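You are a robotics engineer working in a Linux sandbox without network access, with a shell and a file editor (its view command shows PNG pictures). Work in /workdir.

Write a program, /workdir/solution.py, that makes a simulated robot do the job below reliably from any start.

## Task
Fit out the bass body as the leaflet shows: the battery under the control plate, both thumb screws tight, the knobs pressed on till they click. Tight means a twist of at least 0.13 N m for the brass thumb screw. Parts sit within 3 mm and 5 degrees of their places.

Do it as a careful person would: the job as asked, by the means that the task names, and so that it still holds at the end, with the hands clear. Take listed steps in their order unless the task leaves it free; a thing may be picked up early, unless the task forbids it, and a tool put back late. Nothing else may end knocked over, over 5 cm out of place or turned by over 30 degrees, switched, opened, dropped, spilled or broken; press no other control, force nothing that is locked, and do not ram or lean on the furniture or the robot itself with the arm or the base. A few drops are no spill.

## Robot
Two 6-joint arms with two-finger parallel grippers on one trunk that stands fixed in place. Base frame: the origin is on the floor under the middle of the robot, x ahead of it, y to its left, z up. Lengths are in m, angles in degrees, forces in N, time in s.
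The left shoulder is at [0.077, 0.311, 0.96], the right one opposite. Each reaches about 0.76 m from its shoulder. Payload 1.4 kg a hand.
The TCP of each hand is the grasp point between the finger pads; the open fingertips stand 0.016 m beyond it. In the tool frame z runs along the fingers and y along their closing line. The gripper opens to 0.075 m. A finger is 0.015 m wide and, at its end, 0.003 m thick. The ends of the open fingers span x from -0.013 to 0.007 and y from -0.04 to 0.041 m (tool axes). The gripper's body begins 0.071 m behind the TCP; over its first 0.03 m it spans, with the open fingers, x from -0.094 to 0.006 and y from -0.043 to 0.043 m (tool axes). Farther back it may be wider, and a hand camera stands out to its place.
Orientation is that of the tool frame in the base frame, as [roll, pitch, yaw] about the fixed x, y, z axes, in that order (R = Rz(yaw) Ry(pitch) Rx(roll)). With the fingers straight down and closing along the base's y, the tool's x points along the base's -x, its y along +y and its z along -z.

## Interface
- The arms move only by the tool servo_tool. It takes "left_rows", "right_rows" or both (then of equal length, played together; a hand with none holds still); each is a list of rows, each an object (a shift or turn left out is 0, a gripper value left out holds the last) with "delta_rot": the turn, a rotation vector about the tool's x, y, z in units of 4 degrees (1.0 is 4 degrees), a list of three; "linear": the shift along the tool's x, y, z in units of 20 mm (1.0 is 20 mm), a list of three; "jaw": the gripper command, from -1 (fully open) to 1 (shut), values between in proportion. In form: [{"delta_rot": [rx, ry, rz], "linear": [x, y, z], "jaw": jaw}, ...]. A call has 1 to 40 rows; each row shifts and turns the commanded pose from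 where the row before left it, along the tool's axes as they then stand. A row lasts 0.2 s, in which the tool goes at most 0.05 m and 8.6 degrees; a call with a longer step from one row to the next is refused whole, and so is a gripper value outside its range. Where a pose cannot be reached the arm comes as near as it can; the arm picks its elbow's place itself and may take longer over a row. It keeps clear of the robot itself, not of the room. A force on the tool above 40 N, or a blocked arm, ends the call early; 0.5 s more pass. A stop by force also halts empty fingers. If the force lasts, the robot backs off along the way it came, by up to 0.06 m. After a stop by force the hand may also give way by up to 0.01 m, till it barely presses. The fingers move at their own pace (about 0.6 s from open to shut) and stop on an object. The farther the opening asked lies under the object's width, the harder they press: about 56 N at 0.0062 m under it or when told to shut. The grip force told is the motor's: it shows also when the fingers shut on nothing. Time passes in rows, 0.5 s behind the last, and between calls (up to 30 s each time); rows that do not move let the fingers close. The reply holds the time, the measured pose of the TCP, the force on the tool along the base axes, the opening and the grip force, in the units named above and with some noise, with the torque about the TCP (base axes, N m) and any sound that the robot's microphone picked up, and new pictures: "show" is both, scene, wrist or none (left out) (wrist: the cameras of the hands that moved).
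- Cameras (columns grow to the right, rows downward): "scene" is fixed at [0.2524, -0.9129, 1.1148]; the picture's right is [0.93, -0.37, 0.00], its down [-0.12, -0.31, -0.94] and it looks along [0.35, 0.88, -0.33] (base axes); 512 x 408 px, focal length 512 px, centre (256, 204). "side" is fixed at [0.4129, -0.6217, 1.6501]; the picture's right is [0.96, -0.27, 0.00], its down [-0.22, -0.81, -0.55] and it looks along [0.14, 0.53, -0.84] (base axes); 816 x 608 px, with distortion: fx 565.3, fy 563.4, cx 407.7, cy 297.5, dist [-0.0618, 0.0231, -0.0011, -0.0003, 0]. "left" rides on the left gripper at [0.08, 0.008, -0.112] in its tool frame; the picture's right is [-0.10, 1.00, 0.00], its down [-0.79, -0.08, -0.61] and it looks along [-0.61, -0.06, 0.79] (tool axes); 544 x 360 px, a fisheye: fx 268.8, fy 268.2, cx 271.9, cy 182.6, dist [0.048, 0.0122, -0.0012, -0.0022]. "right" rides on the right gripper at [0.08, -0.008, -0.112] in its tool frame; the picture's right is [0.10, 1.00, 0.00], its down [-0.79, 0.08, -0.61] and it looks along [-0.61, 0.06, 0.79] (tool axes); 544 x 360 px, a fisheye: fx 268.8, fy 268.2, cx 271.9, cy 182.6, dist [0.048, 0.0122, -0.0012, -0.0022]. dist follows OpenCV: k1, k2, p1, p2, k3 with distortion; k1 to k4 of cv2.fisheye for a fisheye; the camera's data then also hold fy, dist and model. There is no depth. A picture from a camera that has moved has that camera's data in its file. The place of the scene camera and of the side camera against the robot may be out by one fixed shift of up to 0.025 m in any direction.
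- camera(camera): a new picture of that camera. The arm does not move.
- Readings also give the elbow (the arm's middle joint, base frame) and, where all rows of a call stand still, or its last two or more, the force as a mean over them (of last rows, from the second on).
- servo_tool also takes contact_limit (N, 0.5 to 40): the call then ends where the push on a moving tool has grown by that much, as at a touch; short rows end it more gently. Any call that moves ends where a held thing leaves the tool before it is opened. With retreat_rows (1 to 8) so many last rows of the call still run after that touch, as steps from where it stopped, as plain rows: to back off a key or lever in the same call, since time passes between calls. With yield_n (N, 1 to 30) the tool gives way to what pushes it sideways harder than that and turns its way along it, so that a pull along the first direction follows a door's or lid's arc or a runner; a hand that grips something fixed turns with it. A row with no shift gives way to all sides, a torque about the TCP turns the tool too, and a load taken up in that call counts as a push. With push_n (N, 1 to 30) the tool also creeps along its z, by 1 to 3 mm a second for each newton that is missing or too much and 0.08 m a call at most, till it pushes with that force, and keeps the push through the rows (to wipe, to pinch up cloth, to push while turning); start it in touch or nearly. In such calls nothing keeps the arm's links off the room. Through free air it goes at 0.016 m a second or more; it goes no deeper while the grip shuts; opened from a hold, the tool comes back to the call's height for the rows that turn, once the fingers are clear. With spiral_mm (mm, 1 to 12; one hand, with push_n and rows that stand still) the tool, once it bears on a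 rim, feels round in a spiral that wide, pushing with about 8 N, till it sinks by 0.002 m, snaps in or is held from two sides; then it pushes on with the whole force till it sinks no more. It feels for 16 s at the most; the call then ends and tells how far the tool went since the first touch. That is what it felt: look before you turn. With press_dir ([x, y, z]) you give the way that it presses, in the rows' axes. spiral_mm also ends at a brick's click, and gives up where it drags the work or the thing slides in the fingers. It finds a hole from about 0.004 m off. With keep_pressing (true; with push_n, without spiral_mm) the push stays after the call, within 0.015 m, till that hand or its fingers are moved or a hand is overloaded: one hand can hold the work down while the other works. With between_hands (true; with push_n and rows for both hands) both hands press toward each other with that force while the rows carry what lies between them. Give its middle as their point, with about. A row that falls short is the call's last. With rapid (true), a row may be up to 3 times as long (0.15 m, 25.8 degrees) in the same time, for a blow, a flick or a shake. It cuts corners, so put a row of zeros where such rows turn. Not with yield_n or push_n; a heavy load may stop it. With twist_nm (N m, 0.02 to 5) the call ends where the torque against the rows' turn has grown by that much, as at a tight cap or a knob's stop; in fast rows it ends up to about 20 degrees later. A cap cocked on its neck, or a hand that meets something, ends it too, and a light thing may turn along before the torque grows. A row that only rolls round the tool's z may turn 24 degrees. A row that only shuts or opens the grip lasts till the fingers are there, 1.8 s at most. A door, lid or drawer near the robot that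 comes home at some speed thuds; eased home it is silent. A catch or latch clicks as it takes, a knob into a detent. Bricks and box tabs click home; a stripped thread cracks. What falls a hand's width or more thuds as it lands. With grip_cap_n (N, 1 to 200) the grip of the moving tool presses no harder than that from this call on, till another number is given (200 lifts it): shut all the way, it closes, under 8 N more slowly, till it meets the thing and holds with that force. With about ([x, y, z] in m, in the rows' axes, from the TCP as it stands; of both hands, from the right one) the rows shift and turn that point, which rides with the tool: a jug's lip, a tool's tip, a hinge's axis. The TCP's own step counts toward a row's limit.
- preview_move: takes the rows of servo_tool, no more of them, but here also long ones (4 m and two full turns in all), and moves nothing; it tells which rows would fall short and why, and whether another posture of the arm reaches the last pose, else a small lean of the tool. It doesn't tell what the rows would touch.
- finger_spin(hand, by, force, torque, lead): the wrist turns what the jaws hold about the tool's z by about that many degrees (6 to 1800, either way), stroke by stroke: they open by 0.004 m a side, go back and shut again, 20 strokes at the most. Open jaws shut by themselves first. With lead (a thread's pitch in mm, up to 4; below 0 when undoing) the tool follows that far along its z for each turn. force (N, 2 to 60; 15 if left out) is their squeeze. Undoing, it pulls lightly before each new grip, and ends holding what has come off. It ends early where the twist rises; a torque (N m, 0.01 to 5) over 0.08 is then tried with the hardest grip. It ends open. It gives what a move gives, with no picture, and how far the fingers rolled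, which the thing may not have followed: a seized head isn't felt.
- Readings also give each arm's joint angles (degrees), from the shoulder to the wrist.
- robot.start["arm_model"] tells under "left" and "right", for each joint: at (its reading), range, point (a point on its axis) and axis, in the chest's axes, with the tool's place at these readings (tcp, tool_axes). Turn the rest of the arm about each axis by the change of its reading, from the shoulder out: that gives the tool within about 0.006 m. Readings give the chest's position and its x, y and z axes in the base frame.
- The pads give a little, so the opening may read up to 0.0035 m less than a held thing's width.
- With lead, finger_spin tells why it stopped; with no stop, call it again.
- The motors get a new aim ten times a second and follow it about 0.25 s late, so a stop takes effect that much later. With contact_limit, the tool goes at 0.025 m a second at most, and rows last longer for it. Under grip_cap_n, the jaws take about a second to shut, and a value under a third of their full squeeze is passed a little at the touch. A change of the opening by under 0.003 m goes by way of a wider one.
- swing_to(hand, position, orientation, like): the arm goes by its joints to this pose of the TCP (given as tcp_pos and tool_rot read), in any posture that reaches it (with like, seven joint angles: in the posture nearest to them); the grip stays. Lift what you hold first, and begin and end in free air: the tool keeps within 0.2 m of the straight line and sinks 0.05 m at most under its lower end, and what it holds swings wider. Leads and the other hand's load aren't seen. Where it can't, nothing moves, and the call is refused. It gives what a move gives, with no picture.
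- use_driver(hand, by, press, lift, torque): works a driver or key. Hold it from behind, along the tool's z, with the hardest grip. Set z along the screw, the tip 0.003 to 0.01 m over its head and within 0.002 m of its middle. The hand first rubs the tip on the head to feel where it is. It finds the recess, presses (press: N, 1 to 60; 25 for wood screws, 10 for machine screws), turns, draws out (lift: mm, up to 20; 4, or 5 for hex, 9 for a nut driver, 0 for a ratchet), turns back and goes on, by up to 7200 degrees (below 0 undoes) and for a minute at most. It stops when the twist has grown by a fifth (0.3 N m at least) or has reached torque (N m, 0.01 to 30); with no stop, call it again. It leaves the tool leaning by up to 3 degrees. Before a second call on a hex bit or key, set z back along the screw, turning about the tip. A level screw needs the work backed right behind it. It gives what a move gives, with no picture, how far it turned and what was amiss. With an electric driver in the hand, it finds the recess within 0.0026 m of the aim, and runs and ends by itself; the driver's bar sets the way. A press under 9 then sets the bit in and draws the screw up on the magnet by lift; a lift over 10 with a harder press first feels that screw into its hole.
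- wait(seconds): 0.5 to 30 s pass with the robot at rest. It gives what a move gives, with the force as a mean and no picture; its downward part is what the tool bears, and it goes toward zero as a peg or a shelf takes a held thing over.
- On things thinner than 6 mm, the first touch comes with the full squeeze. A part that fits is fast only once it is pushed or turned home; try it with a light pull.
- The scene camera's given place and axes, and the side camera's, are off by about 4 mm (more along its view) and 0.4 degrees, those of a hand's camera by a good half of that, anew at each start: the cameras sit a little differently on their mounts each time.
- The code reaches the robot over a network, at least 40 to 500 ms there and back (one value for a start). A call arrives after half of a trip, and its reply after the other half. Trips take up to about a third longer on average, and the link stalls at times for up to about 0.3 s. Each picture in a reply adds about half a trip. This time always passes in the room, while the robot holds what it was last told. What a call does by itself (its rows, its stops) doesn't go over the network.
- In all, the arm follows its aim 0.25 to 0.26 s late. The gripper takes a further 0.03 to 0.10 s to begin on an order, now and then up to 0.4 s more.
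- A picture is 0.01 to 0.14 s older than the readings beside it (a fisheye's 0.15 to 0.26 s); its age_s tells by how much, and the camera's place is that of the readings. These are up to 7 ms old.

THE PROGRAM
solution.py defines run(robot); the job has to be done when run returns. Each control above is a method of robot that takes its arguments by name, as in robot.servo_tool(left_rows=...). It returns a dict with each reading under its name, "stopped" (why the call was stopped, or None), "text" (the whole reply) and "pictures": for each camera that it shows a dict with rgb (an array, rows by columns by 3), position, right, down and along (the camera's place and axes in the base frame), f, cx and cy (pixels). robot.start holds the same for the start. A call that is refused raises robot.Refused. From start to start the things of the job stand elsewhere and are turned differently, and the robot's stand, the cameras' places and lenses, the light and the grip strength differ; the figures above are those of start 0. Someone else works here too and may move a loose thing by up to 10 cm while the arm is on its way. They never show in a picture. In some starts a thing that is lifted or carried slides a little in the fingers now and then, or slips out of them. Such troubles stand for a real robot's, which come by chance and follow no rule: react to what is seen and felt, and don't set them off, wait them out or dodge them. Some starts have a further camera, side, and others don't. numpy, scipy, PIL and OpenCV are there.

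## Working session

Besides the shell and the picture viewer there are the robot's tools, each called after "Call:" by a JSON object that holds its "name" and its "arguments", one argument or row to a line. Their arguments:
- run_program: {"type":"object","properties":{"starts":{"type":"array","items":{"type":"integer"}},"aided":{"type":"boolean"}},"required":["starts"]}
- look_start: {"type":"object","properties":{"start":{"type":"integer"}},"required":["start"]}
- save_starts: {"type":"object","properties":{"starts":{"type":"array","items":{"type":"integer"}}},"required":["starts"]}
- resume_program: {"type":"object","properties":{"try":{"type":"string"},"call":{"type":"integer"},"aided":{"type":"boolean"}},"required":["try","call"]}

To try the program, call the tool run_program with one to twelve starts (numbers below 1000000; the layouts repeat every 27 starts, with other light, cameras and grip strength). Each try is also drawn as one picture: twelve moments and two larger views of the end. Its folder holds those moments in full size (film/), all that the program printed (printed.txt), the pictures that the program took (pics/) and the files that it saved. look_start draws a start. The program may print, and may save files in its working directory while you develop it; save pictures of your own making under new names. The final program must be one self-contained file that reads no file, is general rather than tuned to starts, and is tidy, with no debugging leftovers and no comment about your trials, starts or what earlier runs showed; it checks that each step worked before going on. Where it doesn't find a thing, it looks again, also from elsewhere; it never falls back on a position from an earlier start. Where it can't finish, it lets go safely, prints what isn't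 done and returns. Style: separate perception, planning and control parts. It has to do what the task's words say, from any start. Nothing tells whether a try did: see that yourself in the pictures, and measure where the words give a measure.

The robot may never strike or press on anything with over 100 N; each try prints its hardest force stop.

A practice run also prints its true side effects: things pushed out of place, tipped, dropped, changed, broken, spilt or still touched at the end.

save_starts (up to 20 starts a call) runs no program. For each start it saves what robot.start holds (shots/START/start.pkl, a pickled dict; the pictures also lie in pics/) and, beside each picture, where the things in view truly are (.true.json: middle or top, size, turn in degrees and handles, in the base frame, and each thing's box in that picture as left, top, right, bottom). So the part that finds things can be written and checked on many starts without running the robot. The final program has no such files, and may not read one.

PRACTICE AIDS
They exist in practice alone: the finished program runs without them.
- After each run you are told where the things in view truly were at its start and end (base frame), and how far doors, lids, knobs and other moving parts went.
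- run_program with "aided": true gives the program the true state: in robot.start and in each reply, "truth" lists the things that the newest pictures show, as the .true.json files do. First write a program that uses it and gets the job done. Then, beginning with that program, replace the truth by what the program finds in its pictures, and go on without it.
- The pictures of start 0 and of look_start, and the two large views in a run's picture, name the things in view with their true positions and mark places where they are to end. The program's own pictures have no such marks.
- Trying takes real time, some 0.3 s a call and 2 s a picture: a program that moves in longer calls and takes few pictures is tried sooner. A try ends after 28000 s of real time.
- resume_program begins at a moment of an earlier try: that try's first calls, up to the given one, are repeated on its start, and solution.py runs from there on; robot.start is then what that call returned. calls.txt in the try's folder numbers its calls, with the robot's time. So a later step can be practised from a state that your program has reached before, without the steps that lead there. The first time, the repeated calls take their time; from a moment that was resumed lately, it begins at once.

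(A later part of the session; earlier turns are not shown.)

```bash
cd /workdir && cat src/40_parts_seen.py; cat dev/trace.py dev/rec.py dev/right.py dev/tplan.py dev/thold.py plan.sh
```

```text
# ======================================================================================================
# Perception: the parts
# ======================================================================================================

SURE_ENOUGH, STILL_THERE = 0.66, 0.5        # how like a part a picture must be to find it, and to keep it
CLEARLY = 0.2                               # how much more like it at another pose, to take that one


def behind(faces, points, eye):
    """Whether a convex piece, given by its faces, hides each point from the eye."""
    depth, rate = points @ faces[:, :3].T + faces[:, 3] + 0.3 * MM, (eye - points) @ faces[:, :3].T
    crossing = -depth / np.where(rate == 0, 1e-12, rate)
    return np.where(rate < 0, crossing, 0).max(1) < np.where(rate < 0, 1, crossing).min(1)


def part_lines(kind, pose, eye):
    """The contours of a part that this eye can see: the outline of its main piece, and its details."""
    eye = apply(invert(pose), eye)
    spacing = max(norm(eye) / 100, kind.radius / 20)
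    loops = [silhouette(piece, eye) for piece in kind.pieces] + kind.marks
    outline, *details = [trace(loop, spacing, 6) for loop in loops]
    details = np.vstack([outline[:0]] + details)
    return carry_contour(pose, outline), carry_contour(pose, details[~behind(kind.faces, details[:, :3], eye)])


def fit_part(kind, guess, views, freedom):
    """The pose that lays a part's lines on the edges in some views.  Each row of freedom is a twist by which the
    guess may well be out."""
    def observe(values, reach):
        pose, profiles, all_rates = nudge(guess, values @ freedom), [], []
        for view in views:
            contour = np.vstack(part_lines(kind, pose, view.eye))
            seen, strength, rates = view.edges(contour, reach, view.clear)
            profiles.append(strength)
            all_rates.append(twist_rates(contour[seen, :3], rates, pose[:3, 3]) @ freedom.T)
        return np.vstack(profiles), np.vstack(all_rates)

    return nudge(guess, align(observe, len(freedom))[0] @ freedom)


def leeway(level, height, tilt, yaw):
    """The freedom of a part that stands on something, from spreads in mm and degrees."""
    return np.diag(np.r_[MM * np.array([level, level, height]), np.radians([tilt, tilt, yaw])])


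def ramp(values, zero, one):
    return np.clip((values - zero) / (one - zero), 0, 1)


def local_median(values, mask):
    coarse = np.uint8(np.clip(128 + 100 * values * mask, 0, 255))[::4, ::4]
    return cv2.resize(np.float32(cv2.medianBlur(coarse, 31)), values.shape[::-1]) / 100 - 1.28


def colour_maps(rgb, grey, table, felt):
    """How well each pixel has each colour, from 0 to 255.  grey is the table's colour; table and felt are masks."""
    red, green, blue = cv2.split(np.log((cv2.GaussianBlur(rgb, (0, 0), 0.7) + 6) / (grey + 6)))
    warm, purple, yellow = red - blue, red + blue - 2 * green, green - blue
    light = green - felt * (np.median(green[felt > 0]) if felt.any() else 0)
    light -= local_median(light, table | felt)
    tint, deep = yellow - local_median(yellow, table), purple - 0.3 * warm
    maps = {"brass": ramp(-purple - np.maximum(0.6 * warm - 0.25, 0.16), -0.04, 0.04) * ramp(yellow, 0.22, 0.34),
            "cream": ramp(tint + 0.15 * light, 0.03, 0.11) * ramp(warm, 0.55, 0.42) * ramp(purple, 0.0, -0.04),
            "rosewood": ramp(purple + 0.25 * warm, 0.05, 0.13) * ramp(abs(warm - 0.48), 0.43, 0.28) * ramp(light, 0.1, -0.25),
            "blue": ramp(deep - (np.median(deep[felt > 0]) if felt.sum() > 500 else 0.05), 0.09, 0.2) * ramp(warm, -0.15, -0.35),
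            "black": ramp(light - 1.2 * felt * np.clip(warm + 0.3, -0.1, 0.25), -0.45, -0.9) * ramp(abs(warm), 0.55, 0.4)
            * ramp(yellow, 0.25, 0.15),
            "plain": ramp(abs(warm + 0.1), 0.65, 0.5) * ramp(abs(purple), 0.2, 0.1) * ramp(light, -1.1, -0.7)}
    return {name: np.uint8(255 * shares) for name, shares in maps.items()}


def edge_support(view, contour):
    """How much of a contour is in view, and how much of that lies on edges; both from 0 to 1."""
    if not len(contour):
        return 0.0, 0.0
    seen, strength, _ = view.edges(contour, 2, view.clear)
    offsets, weights = edge_peaks(strength)
    return seen.mean(), np.minimum(2 * weights * (np.abs(offsets) < 1.0), 1).max(1).sum() / max(len(weights), 1)


def shows_patch(kind, pose, view):
    return kind.patch is not None and apply(invert(pose), view.eye)[2] > kind.patch[0, 2]


def likeness(kind, pose, view):
    """How much of a part at this pose would be in view, and how like it the picture is there (1 is perfect)."""
    outline, details = part_lines(kind, pose, view.eye)
    (in_view, on_edge), (details_in_view, details_on_edge) = edge_support(view, outline), edge_support(view, details)
    if in_view < 0.3:
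        return 0.0, 0.0
    detail = 0.25 * details_in_view * min(len(details) / 8, 1) * (details_on_edge - 0.3)
    if kind.colour not in view.colours:
        return in_view, on_edge + detail

    def share(colour, mask):
        return cv2.mean(view.colours[colour], mask & view.clear & ~(view.body * (pose[2, 3] < BODY_TOP - 5 * MM)))[0] / 255

    inside = view.paint([outline[:, :3]])
    ring = cv2.dilate(inside, disc(5)) - cv2.dilate(inside, disc(2))
    inside = cv2.erode(inside, disc(1))
    if shows_patch(kind, pose, view):
        patch, other_end = (view.paint([apply(pose @ turn(Z, yaw), kind.patch)]) & inside for yaw in (0, 180))
        detail += 0.3 * (share(kind.colour, other_end) - share(kind.colour, patch))
        inside -= patch
    coloured = share(kind.colour, inside) - share(kind.colour, ring & view.ground)
    cluttered = 1 - share("plain", ring & view.ground) if (ring & view.ground).any() else 0.0
    return in_view, 0.5 * on_edge + 0.5 * coloured - 0.3 * cluttered + detail


def appraise(kind, pose, views):
    """The likeness over several views; a part that stands upright is thought a little likelier."""
    in_view, scores = np.transpose([likeness(kind, pose, view) for view in views])
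    return in_view @ scores / max(in_view.sum(), 0.85) - (0.04 if kind is SCREW else 0.12) * (tilt_of(pose) > 12)


def cover_blob(kind, poses, view, feature, pixel):
    """Tries a part's silhouettes near a pixel.  Returned are the sum of feature under the best, and its pose."""
    loops = [view.project(silhouette(apply(pose, kind.pieces[0]), view.eye)) - pixel for pose in poses]
    half = int(min(np.abs(np.vstack(loops)).max(), 150)) + 2
    window = cv2.getRectSubPix(feature, (4 * half + 1, 4 * half + 1), pixel.tolist())
    matches = []
    for pose, loop in zip(poses, loops):
        template = cv2.fillPoly(np.zeros((2 * half + 1,) * 2, np.float32), [np.int32((loop + half) * 8)], 1, shift=3)
        if shows_patch(kind, pose, view):
            cv2.fillPoly(template, [np.int32((view.project(apply(pose, kind.patch)) - pixel + half) * 8)], -1, shift=3)
        matches.append(cv2.minMaxLoc(cv2.matchTemplate(window, template, cv2.TM_CCORR))[1::2])
    best = matches.index(max(matches))
    before, after = view.on_level(np.array([pixel, pixel + matches[best][1] - half]), poses[best][2, 3])
    return matches[best][0], shift(*(after - before)) @ poses[best]


def guesses_at(kinds, view, feature, pixel, level):
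    """The kinds and rough poses of parts on a level that would account for a blob of colour at a pixel."""
    guesses = []
    for kind in kinds:
        for rest in (UPRIGHT, *kind.rests):
            poses = kind.resting(rest, 15 if kind.radius < 0.02 else 10)
            middles = apply(poses, kind.pieces[0]).mean(1)
            poses[:, :3, 3] += view.on_level(pixel, level + middles[0, 2]) - middles
            cover, pose = cover_blob(kind, poses, view, feature, pixel)
            guesses.append((cover, kind, pose))
            if len(poses) > 18:
                turned_round = poses[np.argmin(dot(poses[:, 0, :3], pose[0, :3]))]
                guesses.append((cover, kind, cover_blob(kind, [turned_round], view, feature, pixel)[1]))
    best = max(guess[0] for guess in guesses)
    return [(kind, pose) for cover, kind, pose in guesses if cover > (0.75 if tilt_of(pose) > 1 else 0.3) * best]


def plate_guesses(view, region):
    """Rough poses of the control plate, which mirrors the room and so is known by its outline alone."""
    def doubled_slopes(image):
        across, down = (np.atleast_3d(cv2.Sobel(image, cv2.CV_32F, *order)) for order in ((1, 0), (0, 1)))
        slopes = np.dstack([(across ** 2 - down ** 2).sum(2), (2 * across * down).sum(2)])
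        return slopes / (norm(slopes)[..., None] + 0.3)

    grid, small, level = Grid(0.002, (0.1, -0.7), (0.95, 0.7)), Grid(0.002, (-0.09, -0.09), (0.091, 0.091)), TABLE + 0.017
    pixels = view.project(grid.at_height(level))
    slopes = doubled_slopes(np.log(sample(view.rgb, pixels) + 10))
    slopes *= cv2.erode(sample(view.ground & region, pixels, cv2.INTER_NEAREST), disc(1))[..., None]
    matches = []
    for yaw in range(0, 180, 3):
        outline = small.mask([apply(turn(Z, yaw), silhouette(PLATE.pieces[0], 10 * Z))])
        template = doubled_slopes(cv2.GaussianBlur(np.float32(outline), (0, 0), 0.8))
        _, score, _, corner = cv2.minMaxLoc(cv2.matchTemplate(slopes, template, cv2.TM_CCORR))
        matches.append((score, *(grid.xy[corner[::-1]] - small.low), level + 2 * MM, yaw))
    peaks = [match for n, match in enumerate(matches) if match >= max(matches[n - 1], matches[(n + 1) % len(matches)])]
    return [(PLATE, level_pose(*match[1:])) for match in sorted(peaks)[-3:]]


@dataclass(eq=False)
class Part:
    kind: Kind
    pose: np.ndarray
    score: float = 0.0
    seat: int = None

    @property
    def pieces(self):
        return [apply(self.pose, piece) for piece in self.kind.pieces]

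    def overlaps(self, other):
        """Whether two parts would take up the same room, seen from above."""
        outlines = [cv2.convexHull(np.float32(part.pieces[0][:, :2] / MM)) for part in (self, other)]
        return cv2.intersectConvexConvex(*outlines)[0] > 0.3 * min(map(cv2.contourArea, outlines))


def best_part(guesses, views):
    """Fits guesses from the last of some views, and returns the part that all of them bear out best."""
    parts = []
    for kind, guess in guesses:
        freedom = leeway(1.2, 0.5, 0.5, 6)
        if kind is PLATE:
            freedom = np.vstack([leeway(2, 0.5, 2.5, 1.5), np.r_[0.006 * unit(guess[:3, 3] - views[-1].eye), 0, 0, 0]])
        pose = fit_part(kind, guess, views, freedom)
        parts.append(Part(kind, pose, appraise(kind, pose, views)))
    return max(parts, key=lambda part: part.score, default=None)


def better_fit(kind, pose, views, usual, unusual):
    """Fits a part with the freedom that it usually has, or with more if that is clearly better.  Returned are its
    pose and whether more was needed."""
    fits = [fit_part(kind, pose, views, freedom) for freedom in (usual, unusual)]
    scores = [np.mean([likeness(kind, fit, view)[1] for view in views]) for fit in fits]
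    strayed = scores[1] > scores[0] + CLEARLY
    return fits[int(strayed)], strayed


def leeway_in_hand(tool):
    """The freedom of a part between the pads, which hold it across their faces."""
    across = tool[:3, 1]
    shifts = MM * np.array([unit(np.cross(across, Z)), 0.6 * Z, 0.6 * across])
    return np.r_[np.pad(shifts, ((0, 0), (0, 3))), np.pad(np.radians([0.7 * across, 0.7 * Z]), ((0, 0), (3, 0)))]


def find_parts(kinds, views, level_at, region=1):
    """The parts of these kinds in a region of the last view.  level_at gives the height of the ground at a pixel."""
    view, parts = views[-1], []
    if PLATE in kinds:
        parts.append(best_part(plate_guesses(view, region), views))
    for colour, shares in view.colours.items():
        alike = [kind for kind in kinds if kind.colour == colour]
        blobs = cv2.morphologyEx((shares > 127) & view.ground & region, cv2.MORPH_OPEN, disc(2))
        feature = np.float32(shares / 127 - 0.9)
        feature = np.where(view.ground, feature, np.minimum(feature, 0.2) * view.clear)
        for _ in range(10 * bool(alike)):
            count, labels, stats, middles = cv2.connectedComponentsWithStats(blobs)
            sizes = stats[1:, 4] * (norm(view.on_level(middles[1:], TABLE) - view.eye) / view.focal[0]) ** 2
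            sizes[sizes > 12 * max(kind.radius for kind in alike) ** 2] = 0
            if count < 2 or sizes.max() < 0.35 * min(kind.radius for kind in alike) ** 2:
                break
            blob = 1 + np.argmax(sizes)
            part = best_part(guesses_at(alike, view, feature, middles[blob], level_at(middles[blob])), views)
            spent = labels == blob
            if part and part.score > SURE_ENOUGH:
                parts.append(part)
                spent = view.paint([silhouette(apply(part.pose, part.kind.corners), view.eye)], 3) > 0
                feature[spent] = -0.3
            blobs[spent] = 0
    return [part for part in parts if part and part.score > SURE_ENOUGH]
cv2.setNumThreads(1)
NAME={'saddle':SADDLE,'cream':CREAM_PICKUP,'long':LONG_PICKUP,'rest':THUMB_REST,'battery':BATTERY,'plate':PLATE,'screw':SCREW,'knob':KNOB}
SHORT={v:k for k,v in NAME.items()}; CUR={}
_print=print
def print(*a,**k):
    if not k: say('PRINT',*a)
    if k or 'fitted' not in str(a[0]) or 'All' in str(a[0]): _print(*a,**k)
def after(owner,name):
    def deco(f):
        old=getattr(owner,name) if owner else globals()[name]
        def new(*a,**k):
            r=old(*a,**k)
            try: f(r,*a,**k)
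            except Exception: say('TRACEERR',traceback.format_exc()[-300:])
            return r
        setattr(owner,name,new) if owner else globals().__setitem__(name,new)
    return deco
def before(owner,name):
    def deco(f):
        old=getattr(owner,name)
        def new(*a,**k): f(*a,**k); return old(*a,**k)
        setattr(owner,name,new)
    return deco
def true(kind,pose):
    a=CUR.get('arm'); T=(a.reply.get('truth') or []) if a else []; W=CUR['W']
    for t in T:
        if 'body' in t['name']: CUR['body']=t['centre']
    c=[t for t in T if SHORT[kind] in t['name']]
    if not c or 'body' not in CUR: return ''
    off=(apply(W.body.pose,BODY_MIDDLE)-CUR['body'])*(1,1,0); t=min(c,key=lambda t:norm(t['centre']+off-pose[:3,3]))
    return 'TRUE %s yaw%+d tilt%d z%.3f'%((t['centre']+off-pose[:3,3])*1000,wrap(t['yaw']-yaw_of(pose),kind.period or 360),t['tilt'],t['centre'][2])
def pdesc(p): return '%s(%d,%d,%d y%d t%d s%.2f)'%(SHORT[p.kind],*(p.pose[:3,3]*1000),yaw_of(p.pose),tilt_of(p.pose),p.score)
def tdesc(a,T): J=a.model.rough_joints(T); return 'r%.2f t%d j6:%d m%d'%(a.model.span(T[:3,3]),round((180-tilt_of(T))*np.sign(-T[2,0])),J[5],a.model.margin(J))
@after(Calibration,'update')
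def _(r,*a,**k): CUR['sup']=' '.join('%d/%d'%x[::-1] for x in r.values())
@after(Arm,'look')
def _(v,a):
    CUR['arm']=a; CUR['W']=W=a.world; say('look',a.hand[0],CUR.get('sup'))
    with open('views.pk','ab') as f: pickle.dump(dict(n=REC.n,hand=a.hand,pose=v.pose,state=W.calibration.state.copy(),root=np.float32(W.calibration.root),found=[x.found for x in W.calibration.fixtures],parts=[(SHORT[p.kind],p.pose,p.score,p.seat) for p in W.parts],held=a.part and (SHORT[a.part.kind],a.hold),tool=a.pose,bare=np.packbits(W.bare),mishaps=W.mishaps),f)
@after(Job,'survey')
def _(r,j,h): say('SURVEY',h,r,j.world.body.place*(1000,1000,1),j.world.trays[h].place*(1000,1000,1),*map(pdesc,[p for p in j.world.parts if p.kind.side==h]))
@before(Job,'inspect')
def _(j,p): say('== inspect',pdesc(p))
@after(Job,'inspect')
def _(r,j,p): say('found',pdesc(r),true(r.kind,r.pose))
@before(Worker,'pick')
def _(a,p,t): say('PICK',SHORT[p.kind],a.hand[0],'seat',t.seat,'pinch'*t.pinch,'w%d'%(t.width*1000),tdesc(a,p.pose@t.grasp),'>',tdesc(a,t.target@t.grasp),apply(t.grasp,FINGERTIPS)*1000,t.target[:3,3]*1000)
@after(Worker,'pick')
def _(r,a,p,t): say('gripped %.1f'%(a.gap*1000),a.reply[a.hand+'_grip_force'])
@before(World,'confirm')
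def _(W,p,v): CUR['pose']=p.pose
@after(World,'confirm')
def _(r,W,p,v): say('confirm',r,np.round(likeness(p.kind,p.pose,v),2).tolist(),mmdeg(twist_between(CUR['pose'],p.pose)),true(p.kind,p.pose))
@after(Arm,'descend')
def _(r,a,*x,**k): say(' descend',-mmdeg(r)[:3],'trim',mmdeg(a.trim)[:3])
@after(Arm,'move')
def _(r,a,goal,speed=.04):
    if speed<.03: say(' push',-mmdeg(r)[:3],a.reply[a.hand+'_wrist_force'],'gap%.1f'%(a.gap*1000))
@after(Arm,'follow')
def _(r,a,p):
    if a.gap<.025: say(' stroke',len(p),a.reply[a.hand+'_wrist_force'],'z%.1f'%((a.pose[2,3]-p[-1][2,3])*1000),'gap%.1f'%(a.gap*1000),a.reply[a.hand+'_wrist_torque'][2],a.reply[a.hand+'_grip_force'])
@after(None,'better_fit')
def _(r,kind,pose,views,usual,unusual,margin=0):
    f=[fit_part(kind,pose,views,x) for x in (usual,unusual)]
    say(' seatfit' if len(views)==1 else ' fit',SHORT[kind],'STRAYED'*int(r[1]),*['%.2f/%.2f %s'%(*likeness(kind,x,views[-1])[::-1],mmdeg(twist_between(pose,x))) for x in f],true(kind,r[0]))
@before(Worker,'sight_hold')
def _(a,e): CUR['e']=e
@after(Worker,'sight_hold')
def _(r,a,e): say(' hold',mmdeg(twist_between(a.pose@e,a.pose@a.hold)),true(a.part.kind,a.pose@a.hold))
@after(Pecks,'went_in')
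def _(r,p,o,h): say(' PECK',o[:2]*1000,'%.1f'%(h*1000),r)
@after(World,'sight_plate')
def _(r,W,v):
    for p in W.seated(PLATE): say(' plate',mmdeg(twist_between(W.seat_pose(PLATE,0),p.pose))[[0,1,5]],np.round(likeness(PLATE,p.pose,v),2).tolist())
_run=run
def run(robot):
    robot=record(robot); t0=time.time()
    try: _run(robot)
    except Exception: say('CRASH',traceback.format_exc()); _print(traceback.format_exc()[-120:])
    _print(REC.n,'calls, cpu %d s, wall %d s'%(time.process_time(),time.time()-t0))
import pickle,time,os,json,sys,traceback
np.set_printoptions(suppress=True,precision=1,linewidth=200)
START=int(os.getcwd().split('start')[-1].split('/')[0].split('_')[0]) if 'start' in os.getcwd() else -1
LIMIT=3500
class Rec:
    def __init__(s,r): s.r=r; s.start=r.start; s.Refused=r.Refused; s.f=open('log.pk','wb'); s.n=0; s.t0=time.time(); s.t=open('trace.txt','w'); s.dump('start',{},r.start)
    def dump(s,name,kw,rep):
        d=dict(rep); d['pictures']={h:dict(p,rgb=cv2.imencode('.png',np.asarray(p['rgb']))[1]) for h,p in (rep.get('pictures') or {}).items() if h in HANDS}
        pickle.dump((name,kw,d),s.f); s.f.flush()
    def __getattr__(s,name):
        def call(**kw):
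            if time.time()-s.t0>LIMIT or os.path.exists('/workdir/STOP'): raise RuntimeError('dev time limit')
            rep=getattr(s.r,name)(**kw); s.n+=1; s.dump(name,kw,rep)
            odd={k:v for k,v in rep.items() if v is not None and not any(k.endswith(e) for e in('time','tcp_pos','tool_rot','wrist_force','wrist_torque','finger_gap','grip_force','joint angles','elbow','chest position','chest axes','text','pictures','truth','mean force','z of','heard0','stops so far'))}
            if odd: say('   !',name,odd)
            return rep
        return call
def say(*a): print(REC.n,*a,file=REC.t,flush=True)
def record(robot):
    global REC; REC=Rec(robot); return REC
def mmdeg(t): return np.r_[t[:3]*1000,np.degrees(t[3:])]
_fa=Job.fit_all
Job.fit_all=lambda j,k:_fa(j,k) if k in (BATTERY,PLATE,SCREW,KNOB) else None
from fing import *; import sys,time; sys.path.insert(0,'..'); from tr import truth
cv2.setNumThreads(1)
NAME={'saddle':SADDLE,'cream':CREAM_PICKUP,'long':LONG_PICKUP,'rest':THUMB_REST,'battery':BATTERY,'plate':PLATE,'screw':SCREW,'knob':KNOB}
def world(n):
    W=World(pickle.load(open(f'../shots/{n}/start.pkl','rb'))); T=truth(n); b=[t for t in T if 'body' in t['name']][0]
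    B=level_pose(*b['centre'],b['yaw'])@shift(*-BODY_MIDDLE); W.body.place[:]=*B[:2,3],b['yaw']; W.body.found=True
    for h,o in (('left',(-.054,.282)),('right',(-.053,-.299))): W.trays[h].place[:2]=np.add(b['centre'][:2],o)
    W.bare=(W.MAP.mask([W.table_part(TABLE_TOP*.93)])>0)&~(W.MAP.mask([apply(t.pose,t.outside) for t in W.trays.values()])>0)
    for t in T:
        for k in NAME:
            if k in t['name']: W.parts.append(Part(NAME[k],level_pose(*t['centre'],t['yaw'])@turn(Y,t['tilt'] if k=='screw' else 0)))
    return W
def desc(W,h,T):
    m=W.models[h]; J=m.rough_joints(T); return 'r%.2f t%d j6:%d m%d'%(norm((T-m.foot)[:2,3]),(180-tilt_of(T))*np.sign(-T[2,0]),J[5],m.margin(J))
if __name__=='__main__':
  for n in eval(sys.argv[1]):
    W=world(n); t0=time.time(); out=[]
    for kind in KINDS:
        for part in sorted(W.loose(kind),key=lambda p:-norm((p.pose-W.models[kind.side].foot)[:2,3])):
            s=[]
            for k in range(5):
                P=Planner(W,part); tr=P.transfer(part,W.free_seats(kind)[0])
                if not tr:
                    can=np.isfinite(P.grasp_costs(kind,part.pose,PICK_SPARE).min()); d=(part.pose-W.models[kind.side].foot)[:3,3]*(1,1,0)
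                    s.append('NOSEAT' if can else 'NOGRASP r%.3f'%norm(d))
                    if can: break
                    pl=P.pinch(part,kind.side); s.append('pinch '+(desc(W,pl.hand,part.pose@pl.grasp)+' slope%d g%d > '%(np.degrees((part.pose@pl.grasp)[2,1]),pl.width*1000+9)+desc(W,pl.hand,pl.target@pl.grasp) if pl else 'NONE'))
                    if pl: part.pose=pl.target; continue
                    part.pose=shift(*(unit(d)*.06*np.sign(.4-norm(d))))@part.pose@turn(Z,40); continue
                s.append('%s %.1f [%s > %s]'%(tr.hand[0],P.cost,desc(W,tr.hand,part.pose@tr.grasp),desc(W,tr.hand,tr.target@tr.grasp)) if len(sys.argv)>2 else '%s%.0f'%(tr.hand[0],P.cost)); part.pose=tr.target
                if tr.seat is not None: break
            part.seat=tr.seat if tr and tr.seat is not None else W.free_seats(kind)[0]; part.pose=W.seat_pose(kind,part.seat)
            if len(s)>1 or not tr or P.cost>5 or len(sys.argv)>2: out.append([k for k in NAME if NAME[k] is kind][0]+':'+','.join(s))
    print(n,'%.0fs'%(time.time()-t0),(' ' if len(sys.argv)<3 else '\n').join(out),flush=True)
from rp import *
np.set_printoptions(suppress=True,precision=1,linewidth=200)
def wide(tool,s=3,r=5,yaw=1.5):
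    across=tool[:3,1]; sh=MM*np.array([s*unit(np.cross(across,Z)),s*.7*Z,.6*across])
    return np.r_[np.pad(sh,((0,0),(0,3))),np.pad(np.radians([r*across,yaw*Z]),((0,0),(3,0)))]
from collections import defaultdict; D=defaultdict(list)
for s in eval(sys.argv[2]):
    R=Run(sys.argv[1],s); prev=None; n=0
    for k in sorted(R.V):
        h=R.V[k]['held']; n=n+1 if h else 0
        if h and n<=2:
            W,v,r=R.view(k); kind=NAME[h[0]]; p=r['tool']@h[1]; q=fit_part(kind,p,[v],wide(r['tool'])); a,b=likeness(kind,p,v),likeness(kind,q,v); D[h[0]].append((a[0],a[1],b[1]-a[1]))
            T=r['rep'].get('truth') or []; c=[t for t in T if h[0] in t['name']]; B=[t for t in T if 'body' in t['name']]
            if not c or not B: continue
            off=(apply(W.body.pose,BODY_MIDDLE)-B[0]['centre'])*(1,1,0); t=min(c,key=lambda t:norm(t['centre']+off-p[:3,3])); e=(t['centre']+off-p[:3,3])*1000
            if b[1]-a[1]>.12 or t['tilt']>4: print(s,k,h[0],'%.2f %.2f>%.2f'%(a[0],a[1],b[1]),mmdeg(twist_between(p,q)),'true',e,t['tilt'])
for k,v in D.items(): print(k,len(v),*[np.round(np.percentile(x,[0,10,50,100]),2).tolist() for x in np.transpose(v)])
cd /workdir; python build.py - && cd dev && export OMP_NUM_THREADS=1 OPENBLAS_NUM_THREADS=1 && (python tplan.py 'range(0,12)' > /tmp/a.txt 2>&1 & python tplan.py 'range(12,27)' > /tmp/b.txt 2>&1; wait; cat /tmp/a.txt /tmp/b.txt | grep -E "${1:-.}" | head -c 6000)
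```

```bash
cd /workdir && sed -n '/^def edge_peaks/,$p' src/30_vision.py; grep -n "^def \|^class \|    def " src/30_vision.py; cat ed.py dev/rp.py tt pp | cut -c1-260
```

```text
def edge_peaks(strength):
    """For each half pixel of each profile: the exact offset of the peak there, and its weight (0 if none)."""
    left, middle, right = strength[:, :-2], strength[:, 1:-1], strength[:, 2:]
    is_peak = (middle > left) & (middle >= right) & (middle > FAINT_EDGE) & (left * right > 0)
    fraction = np.clip((left - right) / np.minimum(left - 2 * middle + right, -1e-9) / 2, -1, 1)
    return (np.arange(middle.shape[1]) - middle.shape[1] // 2 + fraction) / 2, is_peak * middle / (middle + PLAIN_EDGE)


def best_guess(strength, rates, guesses=600, points=6):
    """Tries steps that each put a few points on edges, and returns the one that suits all points best."""
    random = np.random.default_rng(0)
    offsets, weights = edge_peaks(strength)
    odds = (weights ** 2 * np.exp(-offsets ** 2 / (4 * norm(rates)[:, None] ** 2 + 4))).ravel() + 1e-12
    chosen = random.choice(odds.size, (guesses, points), p=odds / odds.sum())
    rows = rates[chosen // offsets.shape[1]]
    columns = rows.transpose(0, 2, 1)
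    steps = (columns @ np.linalg.solve(rows @ columns + 0.3 * np.eye(points), offsets.ravel()[chosen, None]))[..., 0]
    steps[0] = 0
    reward = np.pad(cv2.GaussianBlur(strength / (strength + PLAIN_EDGE), (5, 1), 0), ((0, 0), (1, 1)))
    cells = np.clip(np.int32(2 * steps @ rates.T + reward.shape[1] / 2), 0, reward.shape[1] - 1)
    return steps[np.argmax(reward[np.arange(len(rates)), cells].sum(1) - 0.15 * norm(steps) ** 2)]


def align(observe, unknowns):
    """Finds the unknowns, each of mean 0 and spread 1, that lay a model's contour on a picture's edges.

    observe(values, reach) gives the edge profiles and their rates for the unknowns.  Returned are the values,
    a square root of their covariance, and for each point in view whether it lies on an edge."""
    values = np.zeros(unknowns)
    _, rates = observe(values, 2)
    if len(rates) < 8:
        return values, np.eye(unknowns), np.zeros(len(rates), bool)
    values = best_guess(*observe(values, int(np.clip(3.5 * np.percentile(norm(rates), 80), 4, 30))))
    for reach, scale in ((5, 1.6), (3, 1.0), (3, 0.7), (3, 0.7)):
        strength, rates = observe(values, reach)
        offsets, weights = edge_peaks(strength)
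        step, rows = np.zeros(unknowns), np.arange(len(rates))
        for _ in range(4):
            misses = offsets - (rates @ step)[:, None]
            best = np.argmax(weights / (1 + (misses / (3 * scale)) ** 2), 1)
            trust = 2 * weights[rows, best] / (1 + (misses[rows, best] / scale) ** 2) ** 2
            information = rates.T @ (rates * trust[:, None]) + np.eye(unknowns)
            step = np.linalg.solve(information, rates.T @ (trust * offsets[rows, best]) - values)
        values = values + step
    on_edge = (weights[rows, best] > 0) & (np.abs(misses[rows, best]) < 0.8)
    return values, np.linalg.cholesky(np.linalg.inv(information)), on_edge
7:class View:
11:    def __init__(self, picture, pose):
20:    def eye(self):
23:    def project(self, points):
28:    def rays(self, pixels):
33:    def on_level(self, pixels, height):
38:    def paint(self, loops, grow=0):
45:    def edges(self, contour, reach, clear):
65:def sample(image, pixels, interpolation=cv2.INTER_LINEAR):
69:def disc(radius):
73:def subdivide(loop, parts):
78:def silhouette(corners, eye):
86:def trace(loop, spacing, least=8):
97:def carry_contour(pose, contour):
101:def twist_rates(points, rates, origin):
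109:def edge_peaks(strength):
117:def best_guess(strength, rates, guesses=600, points=6):
132:def align(observe, unknowns):
def sub(f,a,b):
    import glob; f=glob.glob('/workdir/src/%s*'%f)[0] if isinstance(f,int) else f
    s=open(f).read(); assert s.count(a)==1,(f,a,s.count(a)); open(f,'w').write(s.replace(a,b))
def between(f,a,b,new):
    "replaces from marker a up to (not including) marker b (None = end)"
    import glob; f=glob.glob('/workdir/src/%s*'%f)[0] if isinstance(f,int) else f
    s=open(f).read(); i=s.index(a); j=s.index(b,i+1) if b else len(s); open(f,'w').write(s[:i]+new+s[j:])
"replay helpers: Run(run,start).view(call) -> (W, view, record)"
from fing import *; import sys,os
cv2.setNumThreads(1)
NAME={'saddle':SADDLE,'cream':CREAM_PICKUP,'long':LONG_PICKUP,'rest':THUMB_REST,'battery':BATTERY,'plate':PLATE,'screw':SCREW,'knob':KNOB}
def mmdeg(t): return np.r_[t[:3]*1000,np.degrees(t[3:])]
def stream(f):
    f=open(f,'rb')
    while True:
        p=f.tell()
        try: yield p,pickle.load(f)
        except Exception: return
class Run:
    def __init__(s,run,n):
        s.d=f'/workdir/runs/{run}_start{n}/'; s.n=n
        if not os.path.exists(s.d+'idx.pk'): pickle.dump([p for p,_ in stream(s.d+'log.pk')],open(s.d+'idx.pk','wb'))
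        s.idx=pickle.load(open(s.d+'idx.pk','rb')); s.f=open(s.d+'log.pk','rb'); s.V={r['n']:r for _,r in stream(s.d+'views.pk')}; s.W=World(s.call(0)[2])
    def call(s,k):
        s.f.seek(s.idx[k]); c=pickle.load(s.f)
        for p in c[2]['pictures'].values(): p['rgb']=cv2.imdecode(p['rgb'],1)
        return c
    def view(s,k):
        while k not in s.V: k-=1
        r=dict(s.V[k]); W=s.W; h=r['hand']; rep=r['rep']=s.call(k)[2]; W.calibration.state[:]=r['state']; W.calibration.root=np.float64(r['root'])
        for f,x in zip(W.calibration.fixtures,r['found']): f.found=x
        W.parts=[Part(NAME[a],b,c,d) for a,b,c,d in r['parts']]; W.bare=np.unpackbits(r['bare']).reshape(W.MAP.shape)>0; W.mishaps=r['mishaps']
        r['joints']=W.models[h].read_joints(read_tool(rep,h)); W.calibration.update=lambda *a:None
        v=W.take_in(h,rep['pictures'][h],r['joints'],rep[h+'_finger_gap']); del W.calibration.update
        return W,v,r
def label(im,s): return cv2.putText(np.ascontiguousarray(im),str(s),(3,14),0,.45,(0,255,255),1)
def show(v,things=(),centre=None,half=60,size=300,g=.7,mask=True):
    im=255*(v.rgb/255)**g
    if mask: im=im*(.75+.25*v.clear[...,None])
    if centre is None: k=size/544; o=np.zeros(2); im=cv2.resize(np.uint8(im),None,fx=k,fy=k,interpolation=cv2.INTER_CUBIC)
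    else:
        o=np.round(v.project(centre))-half; k=size/(2*half); im=cv2.resize(cv2.getRectSubPix(np.uint8(im),(2*half,2*half),tuple(o+half-.5)),(size,size),interpolation=cv2.INTER_CUBIC)
    for i,t in enumerate(things):
        P=t if isinstance(t,np.ndarray) else np.vstack(part_lines(t[0],t[1],v.eye))
        col=t[2] if not isinstance(t,np.ndarray) and len(t)>2 else (0,255,0)
        for u in (v.project(P[:,:3])-o+.5)*k-.5: cv2.circle(im,tuple(np.int32(u*16)),12,col,-1,cv2.LINE_AA,4)
    return im
if __name__=='__main__':   # rp.py RUN full|held start:call,call
    ims=[]
    for a in sys.argv[3:]:
        n,c=a.split(':'); R=Run(sys.argv[1],n)
        for k in map(int,c.split(',')):
            W,v,r=R.view(k); T=[(p.kind,p.pose) for p in W.parts]+[carry_contour(f.pose,f.contour(apply(invert(f.pose),v.eye))) for f in W.calibration.fixtures if f.found]
            if r['held']: T.append((NAME[r['held'][0]],r['tool']@r['held'][1],(255,0,255)))
            ims.append(label(show(v,T,size=640)[:360] if sys.argv[2]=='full' else show(v,T,apply(r['tool'],(0,0,.02)),80,440),f'{n}:{r["n"]}'))
    wr('a',grid(ims,3 if sys.argv[2]=='full' else 4))
#!/bin/bash
# tt RUN START [grep pattern] : compact trace
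sed -E "s/\"(left|right) joints allow[^]]*\](, )?//; s/'stops so far': '[^']*'//; s/array//; s/  */ /g; s/\[ /[/g" /workdir/runs/$1_start$2/trace.txt | grep -v '{}$' | grep -E "${3:-.}" | cut -c1-${W:-260} | head -c ${N:-6000}
#!/bin/bash
# pp RUN KIND starts... : picks, pecks and setbacks of a kind
r=$1; k=$2; shift; shift
for s in "$@"; do echo "-- $s"; awk -v K=$k '/PICK/{k=$3} /== inspect/{split($4,a,"("); k=a[1]} k~K && /PICK/{printf "%s ", $0} k~K && /gripped/{printf "g%s: ", $3} k~K && /PECK/{printf "%s ", $(NF-1)} k~K && /PRINT/{$2="";$3=""; print "|" $0}' runs/${r}_start
```

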